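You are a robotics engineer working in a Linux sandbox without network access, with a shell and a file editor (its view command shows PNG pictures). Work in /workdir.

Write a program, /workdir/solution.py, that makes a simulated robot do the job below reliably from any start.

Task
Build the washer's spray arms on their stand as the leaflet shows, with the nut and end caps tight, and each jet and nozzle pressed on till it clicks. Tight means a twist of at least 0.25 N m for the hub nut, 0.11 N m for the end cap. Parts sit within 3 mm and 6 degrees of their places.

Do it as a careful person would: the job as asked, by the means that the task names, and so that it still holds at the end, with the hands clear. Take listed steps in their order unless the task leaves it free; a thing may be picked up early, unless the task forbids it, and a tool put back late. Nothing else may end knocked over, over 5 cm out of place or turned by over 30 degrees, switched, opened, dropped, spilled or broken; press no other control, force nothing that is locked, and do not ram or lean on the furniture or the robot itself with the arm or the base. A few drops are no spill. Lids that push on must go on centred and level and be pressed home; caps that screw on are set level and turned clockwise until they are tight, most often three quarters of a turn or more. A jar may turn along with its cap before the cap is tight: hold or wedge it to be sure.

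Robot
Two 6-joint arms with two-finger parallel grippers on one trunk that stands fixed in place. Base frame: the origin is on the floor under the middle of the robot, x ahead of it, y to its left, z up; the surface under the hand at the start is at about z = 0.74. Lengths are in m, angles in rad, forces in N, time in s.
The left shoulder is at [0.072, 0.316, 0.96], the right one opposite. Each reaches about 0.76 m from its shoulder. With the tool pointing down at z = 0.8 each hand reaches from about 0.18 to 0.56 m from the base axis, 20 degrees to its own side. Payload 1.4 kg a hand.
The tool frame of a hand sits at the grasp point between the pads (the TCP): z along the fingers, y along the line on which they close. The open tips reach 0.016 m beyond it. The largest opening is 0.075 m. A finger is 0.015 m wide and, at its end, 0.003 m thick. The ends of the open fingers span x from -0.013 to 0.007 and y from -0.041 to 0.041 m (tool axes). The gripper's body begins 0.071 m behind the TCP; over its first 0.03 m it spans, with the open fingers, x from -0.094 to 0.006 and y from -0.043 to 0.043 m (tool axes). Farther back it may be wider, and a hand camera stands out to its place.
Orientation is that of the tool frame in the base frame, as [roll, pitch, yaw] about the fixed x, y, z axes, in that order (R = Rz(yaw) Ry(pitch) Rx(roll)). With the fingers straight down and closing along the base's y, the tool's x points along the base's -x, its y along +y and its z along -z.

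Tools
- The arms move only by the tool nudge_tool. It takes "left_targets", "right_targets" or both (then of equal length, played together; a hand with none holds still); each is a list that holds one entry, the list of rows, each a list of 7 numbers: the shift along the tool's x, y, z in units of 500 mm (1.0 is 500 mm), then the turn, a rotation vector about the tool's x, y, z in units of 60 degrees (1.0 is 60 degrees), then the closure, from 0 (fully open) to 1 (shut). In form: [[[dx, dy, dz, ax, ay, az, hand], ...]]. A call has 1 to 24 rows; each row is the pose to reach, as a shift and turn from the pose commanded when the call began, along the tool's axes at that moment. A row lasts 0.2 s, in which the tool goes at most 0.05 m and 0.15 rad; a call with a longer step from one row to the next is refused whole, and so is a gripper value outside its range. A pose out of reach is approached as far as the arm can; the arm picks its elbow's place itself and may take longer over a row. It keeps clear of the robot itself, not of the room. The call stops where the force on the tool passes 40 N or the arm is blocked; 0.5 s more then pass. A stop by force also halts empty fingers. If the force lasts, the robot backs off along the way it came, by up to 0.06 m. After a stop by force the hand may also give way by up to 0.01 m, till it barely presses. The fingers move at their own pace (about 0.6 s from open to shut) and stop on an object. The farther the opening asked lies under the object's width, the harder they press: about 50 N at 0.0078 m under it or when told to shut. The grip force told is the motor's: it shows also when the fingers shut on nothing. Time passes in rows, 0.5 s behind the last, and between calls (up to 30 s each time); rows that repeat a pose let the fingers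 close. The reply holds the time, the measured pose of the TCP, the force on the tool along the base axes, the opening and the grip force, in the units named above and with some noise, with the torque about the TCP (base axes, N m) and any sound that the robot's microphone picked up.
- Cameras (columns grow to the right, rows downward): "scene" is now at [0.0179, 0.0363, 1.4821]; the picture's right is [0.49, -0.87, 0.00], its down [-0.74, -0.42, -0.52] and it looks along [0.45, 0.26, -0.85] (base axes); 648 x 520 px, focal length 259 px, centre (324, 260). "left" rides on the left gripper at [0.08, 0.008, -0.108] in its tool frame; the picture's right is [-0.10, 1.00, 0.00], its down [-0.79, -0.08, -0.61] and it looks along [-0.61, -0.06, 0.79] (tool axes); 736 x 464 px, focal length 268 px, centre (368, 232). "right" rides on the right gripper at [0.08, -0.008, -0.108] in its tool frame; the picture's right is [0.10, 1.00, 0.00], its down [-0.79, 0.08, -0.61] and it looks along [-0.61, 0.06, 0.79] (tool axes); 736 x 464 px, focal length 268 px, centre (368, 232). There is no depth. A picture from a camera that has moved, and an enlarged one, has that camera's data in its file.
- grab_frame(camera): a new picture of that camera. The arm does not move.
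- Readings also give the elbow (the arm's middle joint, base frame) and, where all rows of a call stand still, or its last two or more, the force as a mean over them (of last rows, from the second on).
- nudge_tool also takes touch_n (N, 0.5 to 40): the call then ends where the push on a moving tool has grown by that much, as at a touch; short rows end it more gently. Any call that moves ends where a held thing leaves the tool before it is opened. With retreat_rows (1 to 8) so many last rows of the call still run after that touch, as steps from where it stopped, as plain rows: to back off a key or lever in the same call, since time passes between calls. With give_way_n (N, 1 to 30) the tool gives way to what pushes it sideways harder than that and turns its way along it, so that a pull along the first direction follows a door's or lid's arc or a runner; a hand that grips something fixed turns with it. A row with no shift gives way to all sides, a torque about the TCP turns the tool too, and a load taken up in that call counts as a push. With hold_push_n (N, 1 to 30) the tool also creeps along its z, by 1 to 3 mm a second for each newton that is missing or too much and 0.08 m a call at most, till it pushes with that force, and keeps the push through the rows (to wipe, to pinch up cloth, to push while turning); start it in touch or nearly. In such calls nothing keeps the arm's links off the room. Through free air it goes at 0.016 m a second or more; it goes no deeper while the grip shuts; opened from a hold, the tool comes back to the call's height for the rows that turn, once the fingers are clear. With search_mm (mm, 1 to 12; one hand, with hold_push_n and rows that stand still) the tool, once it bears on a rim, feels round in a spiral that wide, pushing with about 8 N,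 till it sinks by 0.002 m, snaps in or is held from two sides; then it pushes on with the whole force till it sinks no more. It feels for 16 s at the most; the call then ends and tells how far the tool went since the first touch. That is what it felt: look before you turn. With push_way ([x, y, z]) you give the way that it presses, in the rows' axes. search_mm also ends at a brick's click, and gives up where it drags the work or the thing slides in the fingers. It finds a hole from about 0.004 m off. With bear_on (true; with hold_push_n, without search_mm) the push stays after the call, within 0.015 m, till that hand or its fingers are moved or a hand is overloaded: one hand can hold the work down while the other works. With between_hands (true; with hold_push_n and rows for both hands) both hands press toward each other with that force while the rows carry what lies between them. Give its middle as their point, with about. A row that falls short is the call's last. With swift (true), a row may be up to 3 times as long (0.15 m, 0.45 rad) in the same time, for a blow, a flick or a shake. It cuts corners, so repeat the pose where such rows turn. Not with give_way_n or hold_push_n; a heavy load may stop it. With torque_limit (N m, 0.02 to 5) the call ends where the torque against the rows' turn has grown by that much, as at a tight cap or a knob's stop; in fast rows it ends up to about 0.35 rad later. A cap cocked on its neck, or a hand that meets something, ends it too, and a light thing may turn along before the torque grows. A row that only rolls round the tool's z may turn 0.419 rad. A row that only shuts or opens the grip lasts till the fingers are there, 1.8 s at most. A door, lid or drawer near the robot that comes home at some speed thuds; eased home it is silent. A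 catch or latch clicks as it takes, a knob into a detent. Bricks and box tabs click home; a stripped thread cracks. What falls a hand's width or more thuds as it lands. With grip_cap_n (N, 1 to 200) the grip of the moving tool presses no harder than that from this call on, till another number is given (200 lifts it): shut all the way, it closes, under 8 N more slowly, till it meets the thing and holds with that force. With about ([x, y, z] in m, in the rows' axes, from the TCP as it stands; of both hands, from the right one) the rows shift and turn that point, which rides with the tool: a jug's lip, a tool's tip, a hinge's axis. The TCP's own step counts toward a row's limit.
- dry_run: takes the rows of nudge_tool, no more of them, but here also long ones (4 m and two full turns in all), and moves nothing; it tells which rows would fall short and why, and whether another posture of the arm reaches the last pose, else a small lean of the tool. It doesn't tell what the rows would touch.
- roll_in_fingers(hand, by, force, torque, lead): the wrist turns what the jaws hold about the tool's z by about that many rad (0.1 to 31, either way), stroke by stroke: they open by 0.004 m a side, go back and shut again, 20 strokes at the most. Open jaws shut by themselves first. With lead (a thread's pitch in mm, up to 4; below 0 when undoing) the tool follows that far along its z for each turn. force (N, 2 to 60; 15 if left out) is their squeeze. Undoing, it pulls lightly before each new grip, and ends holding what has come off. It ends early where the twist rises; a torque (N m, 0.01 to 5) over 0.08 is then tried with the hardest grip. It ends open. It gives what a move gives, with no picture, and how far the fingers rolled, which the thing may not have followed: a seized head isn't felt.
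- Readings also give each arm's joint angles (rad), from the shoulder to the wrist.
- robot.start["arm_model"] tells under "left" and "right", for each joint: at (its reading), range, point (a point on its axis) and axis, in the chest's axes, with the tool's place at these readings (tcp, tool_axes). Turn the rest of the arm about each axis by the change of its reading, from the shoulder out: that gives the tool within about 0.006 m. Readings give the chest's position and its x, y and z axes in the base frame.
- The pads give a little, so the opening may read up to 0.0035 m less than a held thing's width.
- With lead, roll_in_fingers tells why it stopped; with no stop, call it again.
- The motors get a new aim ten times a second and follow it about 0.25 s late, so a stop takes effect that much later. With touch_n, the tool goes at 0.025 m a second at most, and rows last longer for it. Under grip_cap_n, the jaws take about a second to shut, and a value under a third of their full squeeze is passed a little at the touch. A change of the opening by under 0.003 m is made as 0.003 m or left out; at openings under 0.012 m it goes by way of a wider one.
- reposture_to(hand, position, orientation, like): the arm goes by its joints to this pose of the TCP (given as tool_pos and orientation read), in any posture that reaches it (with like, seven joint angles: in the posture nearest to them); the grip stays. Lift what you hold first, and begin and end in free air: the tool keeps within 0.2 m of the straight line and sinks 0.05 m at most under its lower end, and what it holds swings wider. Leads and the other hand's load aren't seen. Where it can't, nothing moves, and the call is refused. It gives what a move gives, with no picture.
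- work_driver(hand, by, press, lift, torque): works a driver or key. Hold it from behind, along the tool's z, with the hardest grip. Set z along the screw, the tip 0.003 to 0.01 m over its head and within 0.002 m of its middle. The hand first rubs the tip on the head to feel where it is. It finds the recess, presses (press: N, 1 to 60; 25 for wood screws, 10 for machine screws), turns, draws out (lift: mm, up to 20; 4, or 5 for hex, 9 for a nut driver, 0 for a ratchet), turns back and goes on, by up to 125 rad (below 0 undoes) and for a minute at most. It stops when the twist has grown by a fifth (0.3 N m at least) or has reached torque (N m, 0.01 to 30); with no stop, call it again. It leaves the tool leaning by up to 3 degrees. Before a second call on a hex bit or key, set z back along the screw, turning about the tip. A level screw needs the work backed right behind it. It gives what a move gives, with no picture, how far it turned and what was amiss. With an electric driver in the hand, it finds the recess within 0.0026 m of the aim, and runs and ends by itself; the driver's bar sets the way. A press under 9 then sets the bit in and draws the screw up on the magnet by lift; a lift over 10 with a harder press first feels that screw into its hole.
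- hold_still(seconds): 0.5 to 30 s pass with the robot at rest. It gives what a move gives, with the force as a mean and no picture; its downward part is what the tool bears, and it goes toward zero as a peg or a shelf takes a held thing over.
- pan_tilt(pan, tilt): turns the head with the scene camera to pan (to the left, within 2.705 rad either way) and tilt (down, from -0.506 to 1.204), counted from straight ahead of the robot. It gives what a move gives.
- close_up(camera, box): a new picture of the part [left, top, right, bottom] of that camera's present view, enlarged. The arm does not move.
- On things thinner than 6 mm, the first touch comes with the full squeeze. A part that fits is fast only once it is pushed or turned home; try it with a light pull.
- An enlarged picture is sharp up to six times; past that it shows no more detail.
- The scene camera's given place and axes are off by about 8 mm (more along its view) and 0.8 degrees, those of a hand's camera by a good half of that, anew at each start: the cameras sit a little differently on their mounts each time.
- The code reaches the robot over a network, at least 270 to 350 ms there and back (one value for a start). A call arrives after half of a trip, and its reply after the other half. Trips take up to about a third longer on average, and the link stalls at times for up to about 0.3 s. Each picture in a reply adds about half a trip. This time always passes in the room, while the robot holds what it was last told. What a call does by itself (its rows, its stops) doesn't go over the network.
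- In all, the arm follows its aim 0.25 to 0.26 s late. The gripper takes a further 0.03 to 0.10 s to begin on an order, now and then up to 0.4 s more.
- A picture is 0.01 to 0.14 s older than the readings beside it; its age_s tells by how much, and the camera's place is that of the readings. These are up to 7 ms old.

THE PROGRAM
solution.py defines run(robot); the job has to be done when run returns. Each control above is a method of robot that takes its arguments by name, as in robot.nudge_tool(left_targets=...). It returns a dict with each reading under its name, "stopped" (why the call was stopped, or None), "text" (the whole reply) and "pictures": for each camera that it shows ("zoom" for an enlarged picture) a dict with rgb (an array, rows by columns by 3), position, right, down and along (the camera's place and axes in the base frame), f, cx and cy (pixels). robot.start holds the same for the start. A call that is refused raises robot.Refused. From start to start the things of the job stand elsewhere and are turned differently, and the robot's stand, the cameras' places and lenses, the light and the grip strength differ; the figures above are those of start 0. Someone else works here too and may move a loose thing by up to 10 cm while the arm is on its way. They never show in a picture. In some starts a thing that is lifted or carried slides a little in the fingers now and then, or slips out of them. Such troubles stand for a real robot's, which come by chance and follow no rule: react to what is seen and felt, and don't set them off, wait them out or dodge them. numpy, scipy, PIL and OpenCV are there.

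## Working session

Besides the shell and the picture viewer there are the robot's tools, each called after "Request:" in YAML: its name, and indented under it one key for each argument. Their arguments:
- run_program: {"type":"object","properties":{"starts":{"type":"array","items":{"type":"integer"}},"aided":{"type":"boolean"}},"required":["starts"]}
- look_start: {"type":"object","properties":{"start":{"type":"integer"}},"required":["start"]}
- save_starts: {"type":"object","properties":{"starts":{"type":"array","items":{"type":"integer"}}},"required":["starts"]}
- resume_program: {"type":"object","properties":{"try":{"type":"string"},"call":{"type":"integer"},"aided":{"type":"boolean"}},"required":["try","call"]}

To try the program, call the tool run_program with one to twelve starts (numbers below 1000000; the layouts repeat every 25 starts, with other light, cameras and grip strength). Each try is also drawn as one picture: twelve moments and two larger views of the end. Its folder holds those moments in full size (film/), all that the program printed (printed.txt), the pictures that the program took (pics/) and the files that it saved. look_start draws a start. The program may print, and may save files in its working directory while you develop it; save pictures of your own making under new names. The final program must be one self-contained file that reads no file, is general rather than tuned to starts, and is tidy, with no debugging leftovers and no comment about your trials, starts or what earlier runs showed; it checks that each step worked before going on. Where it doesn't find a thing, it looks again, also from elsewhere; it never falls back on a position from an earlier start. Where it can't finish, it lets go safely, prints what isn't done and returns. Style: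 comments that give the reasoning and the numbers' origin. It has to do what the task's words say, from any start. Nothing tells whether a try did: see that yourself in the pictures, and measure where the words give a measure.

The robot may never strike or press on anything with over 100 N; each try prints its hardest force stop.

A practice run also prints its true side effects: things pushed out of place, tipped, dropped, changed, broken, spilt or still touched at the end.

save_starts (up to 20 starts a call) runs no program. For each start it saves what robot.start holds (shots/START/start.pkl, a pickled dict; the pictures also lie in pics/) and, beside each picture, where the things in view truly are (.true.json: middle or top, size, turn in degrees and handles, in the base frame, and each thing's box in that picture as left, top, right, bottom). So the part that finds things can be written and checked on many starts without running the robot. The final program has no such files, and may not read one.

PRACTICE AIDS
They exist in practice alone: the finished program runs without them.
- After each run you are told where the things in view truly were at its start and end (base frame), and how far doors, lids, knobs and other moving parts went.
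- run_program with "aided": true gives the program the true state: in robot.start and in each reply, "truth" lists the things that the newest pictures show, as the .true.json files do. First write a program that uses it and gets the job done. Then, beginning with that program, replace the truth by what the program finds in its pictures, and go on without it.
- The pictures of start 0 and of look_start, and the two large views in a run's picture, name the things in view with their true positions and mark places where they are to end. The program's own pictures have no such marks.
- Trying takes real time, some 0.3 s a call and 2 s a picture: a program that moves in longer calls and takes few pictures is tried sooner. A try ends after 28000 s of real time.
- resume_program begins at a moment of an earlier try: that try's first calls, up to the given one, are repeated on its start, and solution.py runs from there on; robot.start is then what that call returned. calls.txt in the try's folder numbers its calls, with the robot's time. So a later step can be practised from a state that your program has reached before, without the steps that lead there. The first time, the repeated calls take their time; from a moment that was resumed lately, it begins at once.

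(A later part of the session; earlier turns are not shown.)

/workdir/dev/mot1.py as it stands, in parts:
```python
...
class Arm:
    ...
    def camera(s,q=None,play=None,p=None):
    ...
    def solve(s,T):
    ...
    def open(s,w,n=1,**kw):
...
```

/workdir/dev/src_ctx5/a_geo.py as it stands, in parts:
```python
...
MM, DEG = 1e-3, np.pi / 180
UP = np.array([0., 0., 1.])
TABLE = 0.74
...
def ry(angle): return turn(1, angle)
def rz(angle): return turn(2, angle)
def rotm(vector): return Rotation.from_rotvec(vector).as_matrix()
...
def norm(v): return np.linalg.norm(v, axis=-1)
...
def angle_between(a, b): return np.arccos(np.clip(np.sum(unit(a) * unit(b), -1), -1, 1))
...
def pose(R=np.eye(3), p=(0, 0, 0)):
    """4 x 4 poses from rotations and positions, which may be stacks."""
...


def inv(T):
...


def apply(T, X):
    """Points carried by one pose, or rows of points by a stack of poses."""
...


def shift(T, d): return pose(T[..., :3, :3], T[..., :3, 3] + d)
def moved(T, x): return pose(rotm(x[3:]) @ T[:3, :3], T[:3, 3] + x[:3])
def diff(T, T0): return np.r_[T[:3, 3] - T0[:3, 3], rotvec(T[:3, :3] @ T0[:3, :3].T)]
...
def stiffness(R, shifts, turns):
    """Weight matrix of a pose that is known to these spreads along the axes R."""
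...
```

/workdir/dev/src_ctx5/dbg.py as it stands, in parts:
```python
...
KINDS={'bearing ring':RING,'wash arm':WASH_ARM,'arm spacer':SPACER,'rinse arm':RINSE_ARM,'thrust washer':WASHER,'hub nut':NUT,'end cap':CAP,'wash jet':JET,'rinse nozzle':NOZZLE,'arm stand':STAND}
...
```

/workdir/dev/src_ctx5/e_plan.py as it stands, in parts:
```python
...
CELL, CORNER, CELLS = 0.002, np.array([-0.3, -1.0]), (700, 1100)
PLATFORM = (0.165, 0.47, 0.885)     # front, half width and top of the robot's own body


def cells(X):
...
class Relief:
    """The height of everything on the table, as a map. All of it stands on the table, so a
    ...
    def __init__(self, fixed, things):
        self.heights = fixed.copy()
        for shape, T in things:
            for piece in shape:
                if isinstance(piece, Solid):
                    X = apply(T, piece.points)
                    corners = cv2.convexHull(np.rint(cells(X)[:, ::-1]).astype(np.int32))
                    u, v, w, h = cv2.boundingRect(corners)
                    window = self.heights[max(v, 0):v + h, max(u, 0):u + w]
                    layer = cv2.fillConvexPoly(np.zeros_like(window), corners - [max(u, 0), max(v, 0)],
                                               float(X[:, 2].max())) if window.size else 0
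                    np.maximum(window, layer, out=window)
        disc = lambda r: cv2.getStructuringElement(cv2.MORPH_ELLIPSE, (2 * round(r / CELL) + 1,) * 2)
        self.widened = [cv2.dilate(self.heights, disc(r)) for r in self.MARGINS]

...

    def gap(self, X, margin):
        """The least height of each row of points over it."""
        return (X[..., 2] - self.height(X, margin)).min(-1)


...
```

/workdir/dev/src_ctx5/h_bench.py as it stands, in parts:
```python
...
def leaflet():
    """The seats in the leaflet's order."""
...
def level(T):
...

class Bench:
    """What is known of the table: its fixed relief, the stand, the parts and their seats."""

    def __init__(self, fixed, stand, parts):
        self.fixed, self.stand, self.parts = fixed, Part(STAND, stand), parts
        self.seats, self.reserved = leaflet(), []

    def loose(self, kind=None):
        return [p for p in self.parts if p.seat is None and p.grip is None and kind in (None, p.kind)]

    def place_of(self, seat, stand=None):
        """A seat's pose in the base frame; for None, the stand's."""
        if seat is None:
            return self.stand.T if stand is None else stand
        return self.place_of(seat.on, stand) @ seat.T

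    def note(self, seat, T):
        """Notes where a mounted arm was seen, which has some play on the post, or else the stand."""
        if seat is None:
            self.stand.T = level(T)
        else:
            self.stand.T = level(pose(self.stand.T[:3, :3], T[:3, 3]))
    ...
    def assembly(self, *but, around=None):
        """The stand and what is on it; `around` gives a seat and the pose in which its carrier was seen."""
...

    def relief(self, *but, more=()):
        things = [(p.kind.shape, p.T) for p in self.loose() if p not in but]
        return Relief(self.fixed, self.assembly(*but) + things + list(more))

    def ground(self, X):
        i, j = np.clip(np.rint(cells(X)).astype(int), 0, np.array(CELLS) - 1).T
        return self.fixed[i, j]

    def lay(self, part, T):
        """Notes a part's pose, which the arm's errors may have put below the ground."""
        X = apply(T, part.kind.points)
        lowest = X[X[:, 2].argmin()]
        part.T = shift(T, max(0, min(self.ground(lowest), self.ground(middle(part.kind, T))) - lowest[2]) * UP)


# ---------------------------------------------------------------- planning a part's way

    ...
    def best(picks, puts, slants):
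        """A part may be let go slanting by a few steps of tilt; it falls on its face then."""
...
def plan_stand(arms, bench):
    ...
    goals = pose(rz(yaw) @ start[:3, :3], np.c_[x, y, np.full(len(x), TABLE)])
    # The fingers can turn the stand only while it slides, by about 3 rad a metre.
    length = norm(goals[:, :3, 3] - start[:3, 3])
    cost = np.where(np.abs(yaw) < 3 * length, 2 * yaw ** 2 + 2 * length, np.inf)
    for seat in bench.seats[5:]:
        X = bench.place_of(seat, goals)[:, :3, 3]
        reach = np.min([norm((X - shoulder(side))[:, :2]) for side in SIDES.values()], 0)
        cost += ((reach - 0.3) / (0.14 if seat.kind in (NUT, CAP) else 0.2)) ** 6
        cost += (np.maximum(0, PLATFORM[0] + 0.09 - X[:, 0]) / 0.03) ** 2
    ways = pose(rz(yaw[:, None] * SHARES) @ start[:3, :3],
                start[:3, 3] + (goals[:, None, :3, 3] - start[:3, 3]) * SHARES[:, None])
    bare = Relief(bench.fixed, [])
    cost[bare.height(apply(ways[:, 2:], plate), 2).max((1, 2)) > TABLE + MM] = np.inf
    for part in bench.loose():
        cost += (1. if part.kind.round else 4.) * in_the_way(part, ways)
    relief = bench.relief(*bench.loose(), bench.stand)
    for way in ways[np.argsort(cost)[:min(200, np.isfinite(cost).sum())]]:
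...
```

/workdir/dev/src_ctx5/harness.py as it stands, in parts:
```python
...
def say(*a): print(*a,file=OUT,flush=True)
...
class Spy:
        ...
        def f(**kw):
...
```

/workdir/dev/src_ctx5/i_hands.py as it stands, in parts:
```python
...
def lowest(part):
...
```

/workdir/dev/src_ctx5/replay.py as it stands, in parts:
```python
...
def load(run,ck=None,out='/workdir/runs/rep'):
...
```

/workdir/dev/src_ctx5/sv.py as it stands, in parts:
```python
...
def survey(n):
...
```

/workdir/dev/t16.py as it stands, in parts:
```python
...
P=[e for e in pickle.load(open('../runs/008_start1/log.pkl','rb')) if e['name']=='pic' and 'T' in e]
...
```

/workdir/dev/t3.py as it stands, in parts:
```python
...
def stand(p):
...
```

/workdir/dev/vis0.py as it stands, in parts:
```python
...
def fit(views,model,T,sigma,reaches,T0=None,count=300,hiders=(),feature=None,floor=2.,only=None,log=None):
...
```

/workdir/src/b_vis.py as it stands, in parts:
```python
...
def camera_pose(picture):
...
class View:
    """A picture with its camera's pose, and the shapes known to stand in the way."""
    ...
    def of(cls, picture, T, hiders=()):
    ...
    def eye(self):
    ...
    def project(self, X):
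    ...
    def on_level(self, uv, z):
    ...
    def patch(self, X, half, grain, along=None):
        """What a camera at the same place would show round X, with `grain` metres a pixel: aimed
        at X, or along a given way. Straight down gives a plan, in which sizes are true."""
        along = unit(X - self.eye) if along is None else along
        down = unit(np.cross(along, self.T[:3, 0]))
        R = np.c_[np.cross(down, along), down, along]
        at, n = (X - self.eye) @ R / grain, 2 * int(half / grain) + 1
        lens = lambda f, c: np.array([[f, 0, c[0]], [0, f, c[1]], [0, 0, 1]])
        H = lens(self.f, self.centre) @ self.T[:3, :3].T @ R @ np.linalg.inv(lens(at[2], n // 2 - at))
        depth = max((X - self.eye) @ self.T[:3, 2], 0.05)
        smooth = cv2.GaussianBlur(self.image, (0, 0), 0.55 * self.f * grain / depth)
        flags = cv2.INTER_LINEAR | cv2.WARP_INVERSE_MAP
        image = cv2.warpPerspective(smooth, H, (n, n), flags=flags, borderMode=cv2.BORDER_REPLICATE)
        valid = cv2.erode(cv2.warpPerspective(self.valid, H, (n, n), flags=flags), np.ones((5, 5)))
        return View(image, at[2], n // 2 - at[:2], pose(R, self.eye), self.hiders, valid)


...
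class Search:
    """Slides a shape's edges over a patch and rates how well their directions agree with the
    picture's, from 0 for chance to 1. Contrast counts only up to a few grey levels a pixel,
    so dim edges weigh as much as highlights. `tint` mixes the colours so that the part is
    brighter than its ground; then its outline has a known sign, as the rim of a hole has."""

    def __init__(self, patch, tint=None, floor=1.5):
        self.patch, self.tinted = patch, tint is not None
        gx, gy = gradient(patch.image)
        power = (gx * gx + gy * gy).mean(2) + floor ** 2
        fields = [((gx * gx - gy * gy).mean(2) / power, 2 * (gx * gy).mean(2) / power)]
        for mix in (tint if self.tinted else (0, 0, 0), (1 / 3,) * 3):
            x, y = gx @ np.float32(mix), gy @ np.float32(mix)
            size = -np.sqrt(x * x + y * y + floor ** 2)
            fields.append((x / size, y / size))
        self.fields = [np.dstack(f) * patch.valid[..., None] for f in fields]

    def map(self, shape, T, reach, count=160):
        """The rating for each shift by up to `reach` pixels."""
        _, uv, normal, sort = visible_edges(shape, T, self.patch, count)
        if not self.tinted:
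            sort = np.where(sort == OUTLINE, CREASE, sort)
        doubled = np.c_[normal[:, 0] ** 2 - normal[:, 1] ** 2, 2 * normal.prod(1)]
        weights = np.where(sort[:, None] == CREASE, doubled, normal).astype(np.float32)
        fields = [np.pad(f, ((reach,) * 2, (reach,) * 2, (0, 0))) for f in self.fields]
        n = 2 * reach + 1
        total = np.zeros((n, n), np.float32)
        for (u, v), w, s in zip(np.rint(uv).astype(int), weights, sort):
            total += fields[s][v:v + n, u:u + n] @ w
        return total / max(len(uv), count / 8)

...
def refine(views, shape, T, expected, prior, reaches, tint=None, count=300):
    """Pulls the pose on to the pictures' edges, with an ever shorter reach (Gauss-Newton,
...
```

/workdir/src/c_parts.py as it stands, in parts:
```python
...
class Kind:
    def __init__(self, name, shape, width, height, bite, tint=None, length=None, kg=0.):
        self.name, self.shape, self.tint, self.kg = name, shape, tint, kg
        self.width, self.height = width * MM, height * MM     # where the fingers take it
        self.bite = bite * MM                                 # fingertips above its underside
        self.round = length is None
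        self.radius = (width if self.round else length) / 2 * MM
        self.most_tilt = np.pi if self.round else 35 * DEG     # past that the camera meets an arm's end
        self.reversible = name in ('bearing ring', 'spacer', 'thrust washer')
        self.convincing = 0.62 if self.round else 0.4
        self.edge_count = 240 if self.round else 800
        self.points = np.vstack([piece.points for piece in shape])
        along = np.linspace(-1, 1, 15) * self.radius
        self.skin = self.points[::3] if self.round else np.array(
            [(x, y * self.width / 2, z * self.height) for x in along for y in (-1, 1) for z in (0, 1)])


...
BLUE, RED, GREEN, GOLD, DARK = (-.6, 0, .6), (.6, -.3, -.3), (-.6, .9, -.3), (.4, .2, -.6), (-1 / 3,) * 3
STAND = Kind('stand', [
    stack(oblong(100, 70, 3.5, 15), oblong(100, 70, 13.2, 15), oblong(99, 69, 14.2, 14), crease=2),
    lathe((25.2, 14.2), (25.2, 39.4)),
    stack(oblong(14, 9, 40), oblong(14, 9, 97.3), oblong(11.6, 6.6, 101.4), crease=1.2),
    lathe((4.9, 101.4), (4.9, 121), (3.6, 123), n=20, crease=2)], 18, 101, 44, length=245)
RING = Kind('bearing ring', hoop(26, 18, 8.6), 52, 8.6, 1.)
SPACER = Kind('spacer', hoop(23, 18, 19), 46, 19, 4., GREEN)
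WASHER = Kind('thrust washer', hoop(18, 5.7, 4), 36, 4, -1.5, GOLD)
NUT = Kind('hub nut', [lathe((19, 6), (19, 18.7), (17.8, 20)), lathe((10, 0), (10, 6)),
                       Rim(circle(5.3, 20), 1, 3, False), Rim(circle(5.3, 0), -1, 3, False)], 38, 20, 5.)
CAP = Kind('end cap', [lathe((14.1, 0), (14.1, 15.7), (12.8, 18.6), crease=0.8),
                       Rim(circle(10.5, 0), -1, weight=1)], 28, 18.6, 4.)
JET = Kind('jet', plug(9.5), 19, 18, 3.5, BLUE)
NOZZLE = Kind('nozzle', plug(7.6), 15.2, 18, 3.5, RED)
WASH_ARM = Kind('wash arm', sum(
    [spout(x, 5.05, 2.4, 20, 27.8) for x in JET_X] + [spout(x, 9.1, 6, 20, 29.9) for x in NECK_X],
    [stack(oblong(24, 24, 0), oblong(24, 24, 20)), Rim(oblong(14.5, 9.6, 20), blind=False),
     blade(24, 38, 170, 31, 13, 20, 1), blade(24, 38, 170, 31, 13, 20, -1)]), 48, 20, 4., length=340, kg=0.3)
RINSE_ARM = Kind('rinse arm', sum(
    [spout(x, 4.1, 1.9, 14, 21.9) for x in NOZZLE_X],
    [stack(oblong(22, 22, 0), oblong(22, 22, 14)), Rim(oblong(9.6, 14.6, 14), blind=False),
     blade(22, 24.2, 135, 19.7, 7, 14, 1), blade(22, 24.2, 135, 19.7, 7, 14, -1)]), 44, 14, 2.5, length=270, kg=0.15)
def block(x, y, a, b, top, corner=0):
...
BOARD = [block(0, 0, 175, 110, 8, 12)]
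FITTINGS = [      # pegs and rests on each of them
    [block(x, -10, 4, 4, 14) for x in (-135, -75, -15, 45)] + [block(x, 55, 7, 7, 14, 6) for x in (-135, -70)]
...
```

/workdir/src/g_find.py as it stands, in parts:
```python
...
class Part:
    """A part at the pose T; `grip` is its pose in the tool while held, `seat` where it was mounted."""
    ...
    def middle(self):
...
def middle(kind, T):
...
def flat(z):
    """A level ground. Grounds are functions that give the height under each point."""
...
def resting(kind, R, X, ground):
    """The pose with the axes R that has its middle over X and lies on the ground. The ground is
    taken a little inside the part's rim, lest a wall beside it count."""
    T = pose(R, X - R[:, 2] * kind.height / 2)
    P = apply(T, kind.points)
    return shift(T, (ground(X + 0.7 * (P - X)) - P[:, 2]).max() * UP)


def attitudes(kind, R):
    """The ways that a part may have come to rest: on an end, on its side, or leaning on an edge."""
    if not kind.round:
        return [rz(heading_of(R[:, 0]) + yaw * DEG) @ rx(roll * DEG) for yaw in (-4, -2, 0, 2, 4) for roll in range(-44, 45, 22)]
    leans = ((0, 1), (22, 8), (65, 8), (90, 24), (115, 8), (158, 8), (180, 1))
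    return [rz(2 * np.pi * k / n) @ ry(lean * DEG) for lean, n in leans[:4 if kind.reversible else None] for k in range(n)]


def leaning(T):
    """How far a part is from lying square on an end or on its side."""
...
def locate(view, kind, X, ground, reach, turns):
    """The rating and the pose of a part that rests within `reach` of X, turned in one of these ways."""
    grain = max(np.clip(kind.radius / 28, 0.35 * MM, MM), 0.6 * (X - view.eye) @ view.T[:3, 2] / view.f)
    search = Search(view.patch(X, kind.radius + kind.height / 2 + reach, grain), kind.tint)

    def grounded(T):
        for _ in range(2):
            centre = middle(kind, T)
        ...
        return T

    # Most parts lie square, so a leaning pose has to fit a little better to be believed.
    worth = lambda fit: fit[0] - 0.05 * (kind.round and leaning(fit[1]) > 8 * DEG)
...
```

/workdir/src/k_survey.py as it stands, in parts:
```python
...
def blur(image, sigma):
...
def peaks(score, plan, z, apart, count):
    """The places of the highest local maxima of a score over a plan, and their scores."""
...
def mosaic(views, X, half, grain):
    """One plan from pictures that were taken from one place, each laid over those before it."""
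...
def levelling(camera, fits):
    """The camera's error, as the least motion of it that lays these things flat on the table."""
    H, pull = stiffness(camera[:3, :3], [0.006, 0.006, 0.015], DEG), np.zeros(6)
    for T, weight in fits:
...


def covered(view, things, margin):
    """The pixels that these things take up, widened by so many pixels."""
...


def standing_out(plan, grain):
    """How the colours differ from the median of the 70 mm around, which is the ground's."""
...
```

```bash
cd /workdir/src; python - <<'EOF'
s=open('g_find.py').read()
old=s[s.index("    # Most parts lie square"):]
new='''    def polished(T):
        # The readings leave the height of the ground uncertain by 3 mm.
        prior = stiffness(np.eye(3), [0.02, 0.02, 0.003], 0.15 if len(turns) > 1 else 0.03)
        T = refine([view], kind.shape, T, T, prior, grain * np.array([5, 3, 2, 1.2]), kind.tint, kind.edge_count)[0]
        return search.map(kind.shape, T, 0, kind.edge_count)[0, 0], T

    # Most parts lie square, so a leaning pose has to fit a little better to be believed.
    worth = lambda fit: fit[0] - 0.05 * (kind.round and leaning(fit[1]) > 8 * DEG)
    tries = sorted((search.best(kind.shape, resting(kind, R, X, ground), reach) for R in turns), key=worth)
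    found = [polished(grounded(T)) for _, T in tries[-5:]]
    T = max(found, key=worth)[1]
    if len(turns) > 1:
        # The ways tried lie far apart, so the best one is varied once more.
        nudges = [rotm(9 * DEG * T[:3, :3] @ rz(a)[0]) for a in np.arange(6) * np.pi / 3] if kind.round else [
            rotm(a * DEG * T[:3, 0]) for a in (-10, 10)]
        tries = [search.best(kind.shape, resting(kind, R @ T[:3, :3], middle(kind, T), flat(0)) + 0, 0) for R in ()]
        for R in nudges:
            centre = middle(kind, T)
            found.append(polished(pose(R, centre) @ shift(T, -centre)))
    say('      locate', kind.name, [(round(float(f[0]), 2), round(angle_between(f[1][:3, 2], UP) / DEG)) for f in found])  #DBG
    return max(found, key=worth)
'''
new=new.replace("        tries = [search.best(kind.shape, resting(kind, R @ T[:3, :3], middle(kind, T), flat(0)) + 0, 0) for R in ()]\n","")
new=new.replace('''        for R in nudges:
            centre = middle(kind, T)
            found.append(polished(pose(R, centre) @ shift(T, -centre)))
''','''        found += [polished(pose(R, middle(kind, T)) @ shift(T, -middle(kind, T))) for R in nudges]
''')
s=s.replace(old,new)
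open('g_find.py','w').write(s)

s=open('e_plan.py').read()
old=s[s.index("        disc = lambda r: cv2.getStruct"):s.index("    def gap(self")]
new='''        self.widened = {None: self.heights}

    def height(self, X, margin=None):
        """The highest thing within MARGINS[margin] of each point."""
        if margin not in self.widened:
            size = 2 * round(self.MARGINS[margin] / CELL) + 1
            self.widened[margin] = cv2.dilate(self.heights, cv2.getStructuringElement(cv2.MORPH_ELLIPSE, (size, size)))
        i, j = np.moveaxis(np.clip(np.rint(cells(X)).astype(int), 0, np.array(CELLS) - 1), -1, 0)
        return self.widened[margin][i, j]

'''
s=s.replace(old,new)
s=s.replace('''PLATFORM = (0.165, 0.47, 0.885)     # front, half width and top of the robot's own body
''','''FRONT = 0.165       # of the robot's own body, which overhangs the table up to z = 0.885
TRUNK = ([block(-35, 0, 200, 470, 145)], pose(p=TABLE * UP))
''')
open('e_plan.py','w').write(s)

s=open('c_parts.py').read()
i=s.index("FITTINGS = [")
s=s[:i]+'''BOARD_Y = (0.305, -0.305)
RESTS = ([block(x, -75, 4, 25, 18) for x in (-110, 110)],
         [block(x, 75, 4, 25, 18) for x in (-85, 85)] + [block(-40, -55, 9, 9, 18, 8)])
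PEGS = ([block(x, -10, 4, 4, 13) for x in (-135, -75, -15, 45)] + [block(x, 55, 7, 7, 12, 6) for x in (-135, -70)],
        [block(x, 15, 3, 3, 13) for x in (-135, -75, -15, 45)] + [block(-40, -55, 4, 4, 24)])
LEAFLET = [block(270, 0, 75, 213, 310)]     # stands behind the gap between the boards
'''
s=s.replace("def __init__(self, name, shape, width, height, bite, tint=None, length=None, kg=0.):","def __init__(self, name, shape, width, height, bite, tint=None, length=None, kg=0.):")
open('c_parts.py','w').write(s)

s=open('h_bench.py').read()
old=s[s.index("class Bench:"):s.index("    def loose(")]
new='''class Bench:
    """What is known of the table: the stand, the boards and their frame, the parts and their seats."""

    def __init__(self, stand, frame, boards):
        self.stand, self.frame, self.boards = Part(STAND, stand), frame, boards
        self.parts, self.seats, self.reserved = [], leaflet(), []
        self.fixtures = [TRUNK, (LEAFLET, frame)]
        self.fixed = Relief(np.full(CELLS, TABLE, np.float32), self.fixtures).heights

    def on_table(self, X, border):
        """The table reaches 0.66 m to each side of the boards' middle, and over 0.4 m along them."""
        return np.all(np.abs(apply(inv(self.frame), X)[..., :2]) < np.array([0.42, 0.66]) - border, -1)

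'''
s=s.replace(old,new)
old=s[s.index("    def relief(self"):s.index("# ---------------------------------------------------------------- planning a part's way")]
new='''    def relief(self, *but, more=()):
        boards = [(BOARD + rests + pegs, T) for rests, pegs, T in zip(RESTS, PEGS, self.boards)]
        parts = [(p.kind.shape, p.T) for p in self.loose() if p not in but]
        return Relief(self.fixed, boards + self.assembly(*but) + parts + list(more))

    def ground(self, kind):
        """What a part of this kind may lie on. Only the arms and the washer have rests."""
        rested = kind is WASHER or not kind.round
        things = [(BOARD + rests * rested, T) for rests, T in zip(RESTS, self.boards)] + [(STAND.shape[:1], self.stand.T)]
        relief = Relief(np.full(CELLS, TABLE, np.float32), things)
        return lambda X: relief.height(X, None if kind.round else 1)


'''
s=s.replace(old,new).replace("PLATFORM[0]","FRONT")
open('h_bench.py','w').write(s)

s=open('c_parts.py').read()
s=s.replace('''        self.skin = self.points[::3] if self.round else np.array(
            [(x, y * self.width / 2, z * self.height) for x in along for y in (-1, 1) for z in (0, 1)])''','''        self.skin = self.points[::3] if self.round else np.array(
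            [(x, y * self.width / 2, z * self.height) for x in along for y in (-1, 1) for z in (0, 1)])
        self.feet = self.points if self.round else np.vstack([self.points, np.outer(along, [1, 0, 0])])''')
open('c_parts.py','w').write(s)
s=open('g_find.py').read()
s=s.replace('''    P = apply(T, kind.points)
    return shift(T, (ground(X + 0.7 * (P - X)) - P[:, 2]).max() * UP)''','''    P = apply(T, kind.feet)
    return shift(T, (ground(X + (0.7 if kind.round else 1) * (P - X)) - P[:, 2]).max() * UP)''')
open('g_find.py','w').write(s)

s=open('k_survey.py').read()
old=s[s.index("    H, pull = stiffness(camera[:3, :3], [0.006"):s.index("def covered(")]
new='''    x = np.zeros(6)
    for _ in range(4):
        H, pull = stiffness(camera[:3, :3], [0.006, 0.006, 0.015], DEG), np.zeros(6)
        for T, weight in fits:
            J = np.eye(6)[2:5] + np.outer([1, 0, 0], np.r_[0, 0, 0, np.cross((T - camera)[:3, 3], UP)])
            W = np.linalg.inv(np.linalg.inv(weight)[2:5, 2:5] + np.diag([1.5 * MM, 0.3 * DEG, 0.3 * DEG]) ** 2)
            miss = diff(level(T), T)[2:5]
            W /= 1 + (miss - J @ x) @ W @ (miss - J @ x) / 4 * x.any()
            H, pull = H + J.T @ W @ J, pull + J.T @ W @ miss
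        x = np.linalg.solve(H, pull)
    return moved(camera, x) @ inv(camera)


'''
s=s.replace(old,new)
s+='''

def find_arm(plan, bench, kind):
    """The best place for a spray arm in the plan: its rating and pose."""
    tries = []
    for X in apply(bench.frame, [[-0.05, y, 0.012] for y in (-0.3, 0, 0.3)]):
        search = Search(plan.patch(X, 0.42, 2.5 * MM, -UP), None, 2.5)
        tries += [search.best(kind.shape, pose(rz(yaw), X), 0.24, 200) for yaw in np.arange(0, 180, 2.5) * DEG]
    places = []
    for _, T in sorted(tries, key=lambda t: -t[0]):
        if len(places) < 3 and all(norm((T - P)[:3, 3]) > 0.03 for P in places):
            places.append(T)
    return max((locate(plan, kind, middle(kind, T), bench.ground(kind), 0.02, attitudes(kind, T[:3, :3])) for T in places),
               key=lambda fit: fit[0])


def find_parts(plan, bench, wanted, hiders):
    """As many parts of the wanted kinds as the plan shows, besides the things in `hiders`."""
    found, grain = [], 2 * MM
    plan.hiders = plan.hiders + hiders
    for kind in (WASH_ARM, RINSE_ARM):
        if kind in wanted:
            rating, T = find_arm(plan, bench, kind)
            say('   found', kind.name, round(rating, 2), T[:3, 3])  #DBG
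            if rating > 0.3:
                found.append(Part(kind, T))
                plan.hiders.append((kind.shape, T))
    coarse = plan.patch(plan.on_level(plan.size // 2, TABLE + 0.015), plan.size[0] / 2 * MM, grain, -UP)
    colours = standing_out(coarse, grain)
    pixels = np.moveaxis(np.indices(coarse.size), 0, -1).swapaxes(0, 1)
    colours[(coarse.valid == 0) | ~bench.on_table(coarse.on_level(pixels, TABLE), 0.02)] = 0
    for group in ((JET,), (NOZZLE,), (SPACER,), (CAP, RING, NUT, WASHER)):
        kinds = [kind for kind in wanted if kind in group]
        if not kinds:
            continue
        colours[covered(coarse, plan.hiders, 2)] = 0
        score = norm(colours) if group[1:] else colours @ np.float32(group[0].tint)
        places = peaks(blur(score, 0.55 * group[0].radius / grain), coarse, TABLE + 0.015, 1.2 * group[0].radius / grain,
                       len(kinds) + (12 if group[1:] else 3))
        fits = {kind: [locate(plan, kind, X, bench.ground(kind), 0.6 * kind.radius + 0.006, attitudes(kind, None)) for X, _ in places]
                for kind in set(kinds)}
        for kind in set(kinds): say('   cands', kind.name, [(round(float(f[0]), 2), round(float(p[1]), 2), tuple(middle(kind, f[1])[:2].round(3)), round(angle_between(f[1][:3, 2], UP) / DEG)) for f, p in zip(fits[kind], places)])  #DBG
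        for kind in set(kinds): CANDS.append((kind, fits[kind], places, colours.copy(), coarse))  #DBG
        if group[1:]: break
        for rating, T in sorted(fits[group[0]], key=lambda f: -f[0])[:len(kinds)]:
            found.append(Part(group[0], T)); plan.hiders.append((group[0].shape, T))
    return found
'''
open('k_survey.py','w').write(s)
EOF
cat > t20.py <<'EOF'
from dbg import *
from sv import survey
import builtins
builtins.say=lambda *a:0;builtins.mmdeg=mmdeg;builtins.CANDS=[]
from k_survey import *
for n in map(int,sys.argv[1:]):
    t0=time.time();CANDS.clear()
    s=survey(n);C,S,L,R,B=pickle.load(open('/workdir/dev/fix%d.pkl'%n,'rb'))
    b=Bench(S,level(B),[L,R])
    views=[View.of(p,C@camera_pose(p)) for p in s['pics']]
    plan=mosaic(views,B[:3,3]+.015*UP,.7,MM)
    found=find_parts(plan,b,[x.kind for x in b.seats],b.fixtures+[(STAND.shape[1:],S)])
    st=[t for t in s['truth'] if t['name']=='arm stand'][0];off=S[:2,3]-st['centre'][:2]
    print(n,round(time.time()-t0,1),'s')
    def match(K,T):
        d=[(norm(middle(K,T)[:2]-off-t['centre'][:2]),t) for t in s['truth']]
        return min(d,key=lambda d:d[0])
    for p in found[:2]:
        d,t=match(p.kind,p.T);print('  ',p.kind.name,t['name'],round(d*1e3),'tilt',round(angle_between(p.T[:3,2],UP)/DEG),t['tilt'],'z',round(lowest(p),4),t['foot_top_z'][0])
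    for K,fits,places,col,co in CANDS:
        o=''
        for (r,T),(X,sc) in sorted(zip(fits,places),key=lambda f:-f[0][0])[:7]:
            d,t=match(K,T)
            o+=' %.2f/%.2f:%s'%(r,sc,'-' if d>.02 else ('%dmm,%d/%d'%(d*1e3,angle_between(T[:3,2],UP)/DEG,t['tilt']) if KINDS[t['name']] is K else t['name'].split()[1].upper()))
        print('  ',K.name[:7].ljust(7),o)
EOF
python t16.py >/dev/null; python t20.py 0 1 8 13
```

```text
0 44.8 s
   wash arm wash arm 3 tilt 0 0 z 0.7558 0.757
   rinse arm rinse arm 8 tilt 2 4 z 0.7565 0.74
   jet      0.85/0.54:0mm,5/0 0.85/0.54:1mm,4/0 0.83/0.60:3mm,3/0 0.83/0.54:1mm,3/0 0.44/0.30:- 0.43/0.20:- 0.28/0.23:-
   nozzle   0.89/0.57:4mm,2/0 0.88/0.54:4mm,4/0 0.87/0.32:1mm,16/0 0.74/0.41:- 0.55/0.11:SPACER 0.41/0.31:WASHER 0.30/0.13:JET
   spacer   0.97/0.21:1mm,1/0 0.40/0.02:WASHER 0.32/0.02:- 0.28/0.02:-
   thrust   0.96/0.56:6mm,3/0 0.73/0.79:RING 0.57/0.64:- 0.55/0.45:- 0.51/0.53:- 0.48/0.67:- 0.46/0.68:-
   hub nut  0.89/0.56:WASHER 0.69/0.79:RING 0.66/0.51:3mm,2/0 0.61/1.35:CAP 0.55/0.49:- 0.54/0.68:- 0.50/0.67:-
   bearing  0.95/0.79:2mm,13/14 0.84/0.67:- 0.74/0.49:- 0.72/0.68:- 0.68/0.55:- 0.67/0.64:- 0.63/0.56:WASHER
   end cap  0.93/1.35:4mm,2/0 0.83/1.29:4mm,2/0 0.68/0.56:WASHER 0.58/0.79:- 0.55/0.67:- 0.50/0.68:- 0.49/0.55:-
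1 47.6 s
   wash arm wash arm 10 tilt 2 0 z 0.7456 0.757
   rinse arm rinse arm 1 tilt 1 0 z 0.7558 0.757
   jet      0.89/0.59:4mm,177/180 0.86/0.49:2mm,2/0 0.86/0.56:3mm,5/0 0.84/0.47:2mm,1/0 0.47/0.21:- 0.45/0.24:- 0.34/0.25:-
   nozzle   0.86/0.50:3mm,3/0 0.85/0.51:3mm,5/0 0.85/0.44:1mm,175/180 0.80/0.54:- 0.55/0.11:SPACER 0.40/0.11:- 0.39/0.29:WASHER
   spacer   0.94/0.26:2mm,0/0 0.45/0.08:WASHER 0.40/0.03:- 0.39/0.02:-
   thrust   0.99/0.94:1mm,0/0 0.67/0.51:- 0.57/0.53:- 0.56/0.53:- 0.55/0.49:- 0.54/0.62:- 0.53/0.55:-
   hub nut  0.92/0.94:WASHER 0.88/1.19:1mm,2/0 0.68/0.86:RING 0.59/0.51:- 0.58/0.49:- 0.57/0.48:- 0.55/0.62:-
   bearing  0.98/0.86:4mm,0/0 0.87/0.53:- 0.82/0.62:- 0.78/0.49:- 0.77/0.76:- 0.77/0.49:- 0.74/0.55:-
   end cap  0.86/1.01:3mm,1/0 0.85/1.09:2mm,1/0 0.79/0.94:WASHER 0.65/0.86:RING 0.53/1.19:NUT 0.51/0.62:- 0.48/0.51:-
8 47.7 s
   wash arm wash arm 3 tilt 1 0 z 0.7562 0.757
   rinse arm rinse arm 2 tilt 1 0 z 0.7559 0.757
   jet      0.97/0.50:6mm,28/27 0.89/0.58:3mm,1/0 0.88/0.59:2mm,2/0 0.68/0.65:6mm,96/25 0.50/0.16:- 0.47/0.21:- 0.37/0.29:-
   nozzle   0.87/0.39:1mm,2/0 0.86/0.49:5mm,5/0 0.82/0.54:4mm,3/0 0.77/0.43:- 0.56/0.11:WASHER 0.51/0.12:SPACER 0.48/0.10:-
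   spacer   0.96/0.25:5mm,1/0 0.95/0.24:4mm,1/0 0.29/0.02:- 0.27/0.03:-
   thrust   0.85/0.81:7mm,4/0 0.63/0.46:- 0.61/0.62:- 0.60/0.43:- 0.60/0.49:- 0.58/0.49:- 0.55/0.74:-
   hub nut  0.92/0.81:WASHER 0.89/0.74:4mm,1/0 0.89/0.70:3mm,1/0 0.79/0.46:- 0.74/0.62:8mm,76/0 0.73/0.68:RING 0.69/0.73:RING
   bearing  0.95/0.73:3mm,0/0 0.95/0.68:4mm,0/0 0.88/0.54:- 0.78/0.46:- 0.76/0.56:- 0.76/0.53:- 0.71/0.43:-
   end cap  0.90/1.19:3mm,2/0 0.89/1.07:2mm,2/0 0.80/0.81:WASHER 0.73/0.68:RING 0.73/0.73:RING 0.62/0.70:NUT 0.56/0.46:-
13 42.1 s
   wash arm wash arm 1 tilt 1 0 z 0.7555 0.757
   rinse arm rinse arm 3 tilt 0 0 z 0.7553 0.757
   jet      0.90/0.68:0mm,1/0 0.89/0.56:3mm,2/0 0.87/0.57:4mm,4/0 0.76/0.65:1mm,27/26 0.46/0.22:- 0.41/0.19:- 0.38/0.17:-
   nozzle   0.83/0.42:2mm,2/0 0.81/0.54:1mm,7/0 0.81/0.52:0mm,1/0 0.76/0.43:4mm,172/180 0.39/0.22:WASHER 0.37/0.11:SPACER 0.34/0.12:-
   spacer   0.94/0.24:5mm,0/0 0.94/0.27:6mm,0/0 0.38/0.07:WASHER 0.33/0.03:-
   thrust   0.98/0.96:5mm,0/0 0.60/0.47:- 0.56/0.64:- 0.54/0.44:- 0.54/0.55:- 0.54/0.51:- 0.52/0.49:-
   hub nut  0.90/0.96:WASHER 0.76/0.70:4mm,1/0 0.69/0.47:- 0.66/0.46:- 0.60/0.86:RING 0.50/0.51:- 0.50/0.55:-
   bearing  0.97/0.86:2mm,16/17 0.89/0.46:- 0.78/0.64:- 0.76/0.51:- 0.70/0.47:- 0.68/0.52:- 0.64/0.96:WASHER
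   end cap  0.87/1.12:4mm,2/0 0.86/0.95:4mm,1/0 0.66/0.96:WASHER 0.63/0.86:RING 0.55/0.46:- 0.49/0.70:NUT 0.49/0.64:-
```

```bash
cd /workdir/src; python - <<'EOF'
s=open('b_vis.py').read()
s=s.replace('''        return View(image, at[2], n // 2 - at[:2], pose(R, self.eye), self.hiders, valid)
''','''        view = View(image, at[2], n // 2 - at[:2], pose(R, self.eye), (), valid)
        for shape, T in self.hiders:
            corners = [view.project(apply(T, piece.points)) for piece in shape]
            pieces = [piece for piece, uv in zip(shape, corners) if uv.max(0).min() > 0 and uv.min(0).max() < n]
            view.hiders += [(pieces, T)] if pieces else []
        return view

    def behind(self, hiders):
        return View(self.image, self.f, self.centre, self.T, hiders, self.valid)
''')
s=s.replace("        return total / max(len(uv), count / 8)","        return total / max(len(uv), count * self.least)")
s=s.replace('''    def __init__(self, patch, tint=None, floor=1.5):
        self.patch, self.tinted = patch, tint is not None''','''    def __init__(self, patch, tint=None, floor=1.5, least=0.125):
        self.patch, self.tinted, self.least = patch, tint is not None, least''')
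s=s.replace('''    brighter than its ground; then its outline has a known sign, as the rim of a hole has."""''','''    brighter than its ground; then its outline has a known sign, as the rim of a hole has.
    The rating falls if less than the share `least` of the edges is in view."""''')
open('b_vis.py','w').write(s)

s=open('g_find.py').read()
s=s.replace("reach, grain), kind.tint)\n","reach, grain), kind.tint, least=0.5 if kind.round else 0.25)\n    view = view.behind(search.patch.hiders)\n")
s=s.replace('''    return [rz(2 * np.pi * k / n) @ ry(lean * DEG) for lean, n in leans[:4 if kind.reversible else None] for k in range(n)]''',
'''    leans = leans[:2 if kind.height < 0.01 else 4] if kind.reversible else leans
    return [rz(2 * np.pi * k / n) @ ry(lean * DEG) for lean, n in leans for k in range(n)]''')
open('g_find.py','w').write(s)

s=open('k_survey.py').read()
old=s[s.index("def standing_out("):s.index("def find_arm(")]
new='''def standing_out(plan, grain, slabs):
    """How the colours differ from the ground's, which is the median of the 70 mm around once
    the slabs on the table have been evened out."""
    colours = np.log(plan.image + 20)
    for slab in slabs:
        inside = covered(plan, [slab], 0) & (plan.valid > 0)
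        outside = covered(plan, [slab], 0.03 / grain) & (plan.valid > 0) & ~inside
        if inside.any() and outside.any():
            colours[inside] += np.median(colours[outside], 0) - np.median(colours[inside], 0)
    return colours - cv2.medianBlur(np.uint8(colours * 36 + 0.5), 2 * int(0.035 / grain) + 1) / np.float32(36)


'''
s=s.replace(old,new)
old=s[s.index("def find_parts("):]
new='''def find_parts(plan, bench, wanted, hiders):
    """As many parts of the wanted kinds as the plan shows, besides the things in `hiders`.
    The most distinct kinds go first, and what is found is left out of the later searches."""
    found, grain = [], 2 * MM
    plan = plan.behind(plan.hiders + hiders)
    coarse = plan.patch(plan.on_level(plan.size // 2, TABLE + 0.015), plan.size[0] / 2 * MM, grain, -UP)
    colours = standing_out(coarse, grain, [(BOARD, T) for T in bench.boards] + [(STAND.shape[:1], bench.stand.T)])
    pixels = np.moveaxis(np.indices(coarse.size), 0, -1).swapaxes(0, 1)
    colours[(coarse.valid == 0) | ~bench.on_table(coarse.on_level(pixels, TABLE), 0.02)] = 0
    for kind, hue in ((WASH_ARM, None), (RINSE_ARM, None), (JET, BLUE), (NOZZLE, RED), (SPACER, GREEN),
                      (WASHER, None), (RING, None), (CAP, DARK), (NUT, None)):
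        count, fits = wanted.count(kind), []
        if count and not kind.round:
            fits = [find_arm(plan, bench, kind)]
        elif count:
            colours[covered(coarse, plan.hiders, 2)] = 0
            score = blur(norm(colours) if hue is None else colours @ np.float32(hue), 0.55 * kind.radius / grain)
            ground = bench.ground(kind)
            for X, strength in peaks(score, coarse, TABLE + 0.015, kind.radius / grain, count + (6 if hue is None else 2)):
                rating, T = locate(plan, kind, X, ground, 0.5 * kind.radius + 0.006, attitudes(kind, None))
                fits.append((rating - 0.15 + min(strength, 0.5 if hue is None else 0.35) / 2, T))
                say('      cand', kind.name, round(rating, 2), round(strength, 2), X); CANDS.append((kind, rating, strength, T))  #DBG
        for rating, T in sorted(fits, key=lambda fit: -fit[0]):
            part = Part(kind, T)
            apart = all(norm(part.middle - other.middle) > 0.8 * min(kind.radius, other.kind.radius) for other in found)
            if count and apart and rating > kind.convincing - 0.1:
                count -= 1
                found.append(part)
                plan.hiders.append((kind.shape, T))
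                say('   found', kind.name, round(rating, 2), part.middle, round(angle_between(T[:3, 2], UP) / DEG))  #DBG
    return found
'''
s=s.replace(old,new)
open('k_survey.py','w').write(s)
s=open('t20.py').read()
i=s.index("    for p in found[:2]:")
s=s[:i]+'''    o='   '
    for p in found:
        d,t=match(p.kind,p.T);K=p.kind
        c=[c for c in CANDS if c[3] is p.T]
        bad=d>.008 or KINDS[t['name']] is not K or abs(angle_between(p.T[:3,2],UP)/DEG-(min(t['tilt'],180-t['tilt']) if K.reversible else t['tilt']))>10 or (c and c[0][1]<.72)
        if bad: o+=' | %s %s %dmm %d/%d z%d'%(K.name,'%.2f/%.2f'%c[0][1:3] if c else '',d*1e3,angle_between(p.T[:3,2],UP)/DEG,t['tilt'],(lowest(p)-t['foot_top_z'][0])*1e3)
    o+='\\n    false:'
    for K in set(c[0] for c in CANDS):
        c=[c for c in CANDS if c[0] is K and all(norm(middle(K,c[3])-p.middle)>.01 for p in found if p.kind is K)]
        if c: c=max(c,key=lambda c:c[1]+c[2]/2);o+=' %s %.2f/%.2f'%(K.name[:5],*c[1:3]) if c[1]>.55 else ''
    print(len(found),o)
'''
s=s.replace("    print(n,round(time.time()-t0,1),'s')","    print(n,round(time.time()-t0,1),'s',end=' ')")
open('t20.py','w').write(s)
EOF
export OMP_NUM_THREADS=1 OPENBLAS_NUM_THREADS=1; (python t20.py 0 1 2 3 4 5 6 7 8 9 > w1.txt &  python t20.py 10 11 12 13 14 15 16 17 18 19 >w2.txt; wait); cat w1.txt w2.txt
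```

```text
0 10.2 s 16     | rinse arm  8mm 2/4 z16 | nozzle 0.87/0.32 1mm 16/0 z0 | nozzle 0.74/0.42 76mm 3/0 z0 | hub nut 0.67/0.62 3mm 2/0 z0
    false: end c 0.56/0.29 thrus 0.60/0.78 beari 0.55/0.82
1 9.8 s 16     | wash arm  9mm 1/0 z-11 | nozzle 0.80/0.54 75mm 4/0 z2
    false: hub n 0.58/0.28 beari 0.55/0.96
2 10.1 s 16     | nozzle 0.71/0.46 139mm 83/0 z0 | spacer 0.97/0.26 8mm 1/0 z-4
    false: hub n 0.58/0.36 beari 0.67/0.67
3 10.4 s 16     | nozzle 0.76/0.46 145mm 5/0 z-1
    false: beari 0.68/0.71
4 10.7 s 16     | nozzle 0.67/0.48 176mm 97/0 z-19
    false: beari 0.63/0.71
5 10.7 s 16     | nozzle 0.83/0.51 69mm 1/0 z-1
    false: hub n 0.60/0.37 beari 0.60/0.81
6 10.8 s 11     | nozzle 0.75/0.42 195mm 7/17 z0 | bearing ring 0.69/0.67 9mm 22/0 z0 | end cap 0.54/0.40 286mm 83/17 z1 | hub nut 0.58/0.52 90mm 57/0 z1
    false: hub n 0.58/0.44 jet 0.56/0.20
7 10.6 s 16     | nozzle 0.76/0.43 58mm 2/0 z-1
    false: nozzl 0.61/0.08 hub n 0.91/0.30
8 10.7 s 16     | jet 0.68/0.69 4mm 82/25 z1 | nozzle 0.77/0.44 79mm 172/0 z-9
    false: nozzl 0.56/0.11 hub n 0.56/0.38 beari 0.58/0.64
9 10.9 s 16     | jet 0.71/0.68 8mm 88/90 z0 | nozzle 0.85/0.42 66mm 2/0 z-8
    false: hub n 0.63/0.27 thrus 0.56/0.64 beari 0.65/0.47
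10 10.0 s 16     | nozzle 0.79/0.44 50mm 1/0 z-10 | hub nut 0.67/0.75 1mm 1/0 z0
    false: beari 0.61/0.73
11 10.3 s 16     | nozzle 0.76/0.51 123mm 1/0 z-1
    false: beari 0.62/0.92
12 10.4 s 16     | nozzle 0.75/0.41 110mm 2/0 z-1
    false: nozzl 0.66/0.11 beari 0.59/0.83 hub n 0.59/0.49 end c 0.56/0.42 thrus 0.57/1.01
13 10.5 s 16    
    false: beari 0.62/0.51 hub n 0.67/0.34
14 10.5 s 16     | jet 0.72/0.73 2mm 89/90 z3 | nozzle 0.83/0.56 96mm 7/16 z10
    false: beari 0.66/0.77 hub n 0.60/0.41 jet 0.60/0.23
15 10.8 s 16     | nozzle 0.78/0.47 140mm 2/15 z8
    false: beari 0.64/0.57 end c 0.57/0.30 jet 0.57/0.22
16 10.5 s 16     | nozzle 0.79/0.49 146mm 2/0 z-1 | nozzle 0.72/0.45 2mm 93/90 z0
    false: beari 0.59/0.59 hub n 0.60/0.55
17 10.8 s 16     | nozzle 0.82/0.52 75mm 1/0 z-1
    false: beari 0.70/0.65 hub n 0.57/0.36
18 10.7 s 16     | nozzle 0.80/0.42 126mm 3/0 z-19 | end cap 0.72/0.59 0mm 1/0 z2
    false: beari 0.65/0.66
19 10.6 s 16     | nozzle 0.81/0.54 83mm 4/19 z10
    false: beari 0.57/0.85 hub n 0.61/0.55
```

```bash
cd /workdir/src; cat fake.py t5.py; sed -i 's/np.outer(along, \[1, 0, 0\])/np.outer(np.linspace(-1, 1, 41), [self.radius, 0, 0])/' c_parts.py
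```

```text
import builtins,pickle,time,sys
from dbg import *
builtins.say=print;builtins.mmdeg=mmdeg;builtins.TRAILS=[]
from x_truth import *
import lay
class Fake:
    def __init__(s,n): s.start=pickle.load(open(f'/workdir/shots/{n}/start.pkl','rb'))
    def reposture_to(s,**k): return s.start
def setup(n):
    r=Fake(n);return [Arm(r,h) for h in SIDES],bench_from_truth(lay.truth(n))
def topview(bench,ways=()):
    h=bench.relief(more=[(STAND.shape[:1],T) for T in ways]).heights
    return np.repeat(np.clip((h[150:580,100:1000]-.735)**.5*800,0,255)[::-1,::-1,None],3,2)
from fake import *
builtins.say=lambda *a:None
for n in map(int,sys.argv[1:]):
    arms,b=setup(n);t0=time.time()
    arm,grip,way=plan_stand(arms,b);b.stand.T=way[-1];out=[]
    for s in b.seats:
        L=b.loose(s.kind)
        if not L: continue
        p=min(L,key=lambda p:norm(p.middle-b.place_of(s)[:3,3]));txt=s.kind.name[:4]+':'
        for k in range(6):
            try: arm,pk,pt,T=next_move(arms,b,p,s)
            except Trouble as e: txt+='!!'+type(e).__name__+'(%.3f)'%min(norm((p.middle-shoulder(sd))[:2]) for sd in(1,-1));break
            txt+='%s%d>%d '%(arm.hand[0],*[round(angle_between(x[0][:3,2],-UP)/DEG) for x in(pk,pt)])
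            if T is None: break
            p.T=T
        p.seat=s;s.part=p;out.append(txt)
    print(n,round(time.time()-t0),' '.join(out),flush=True)
```

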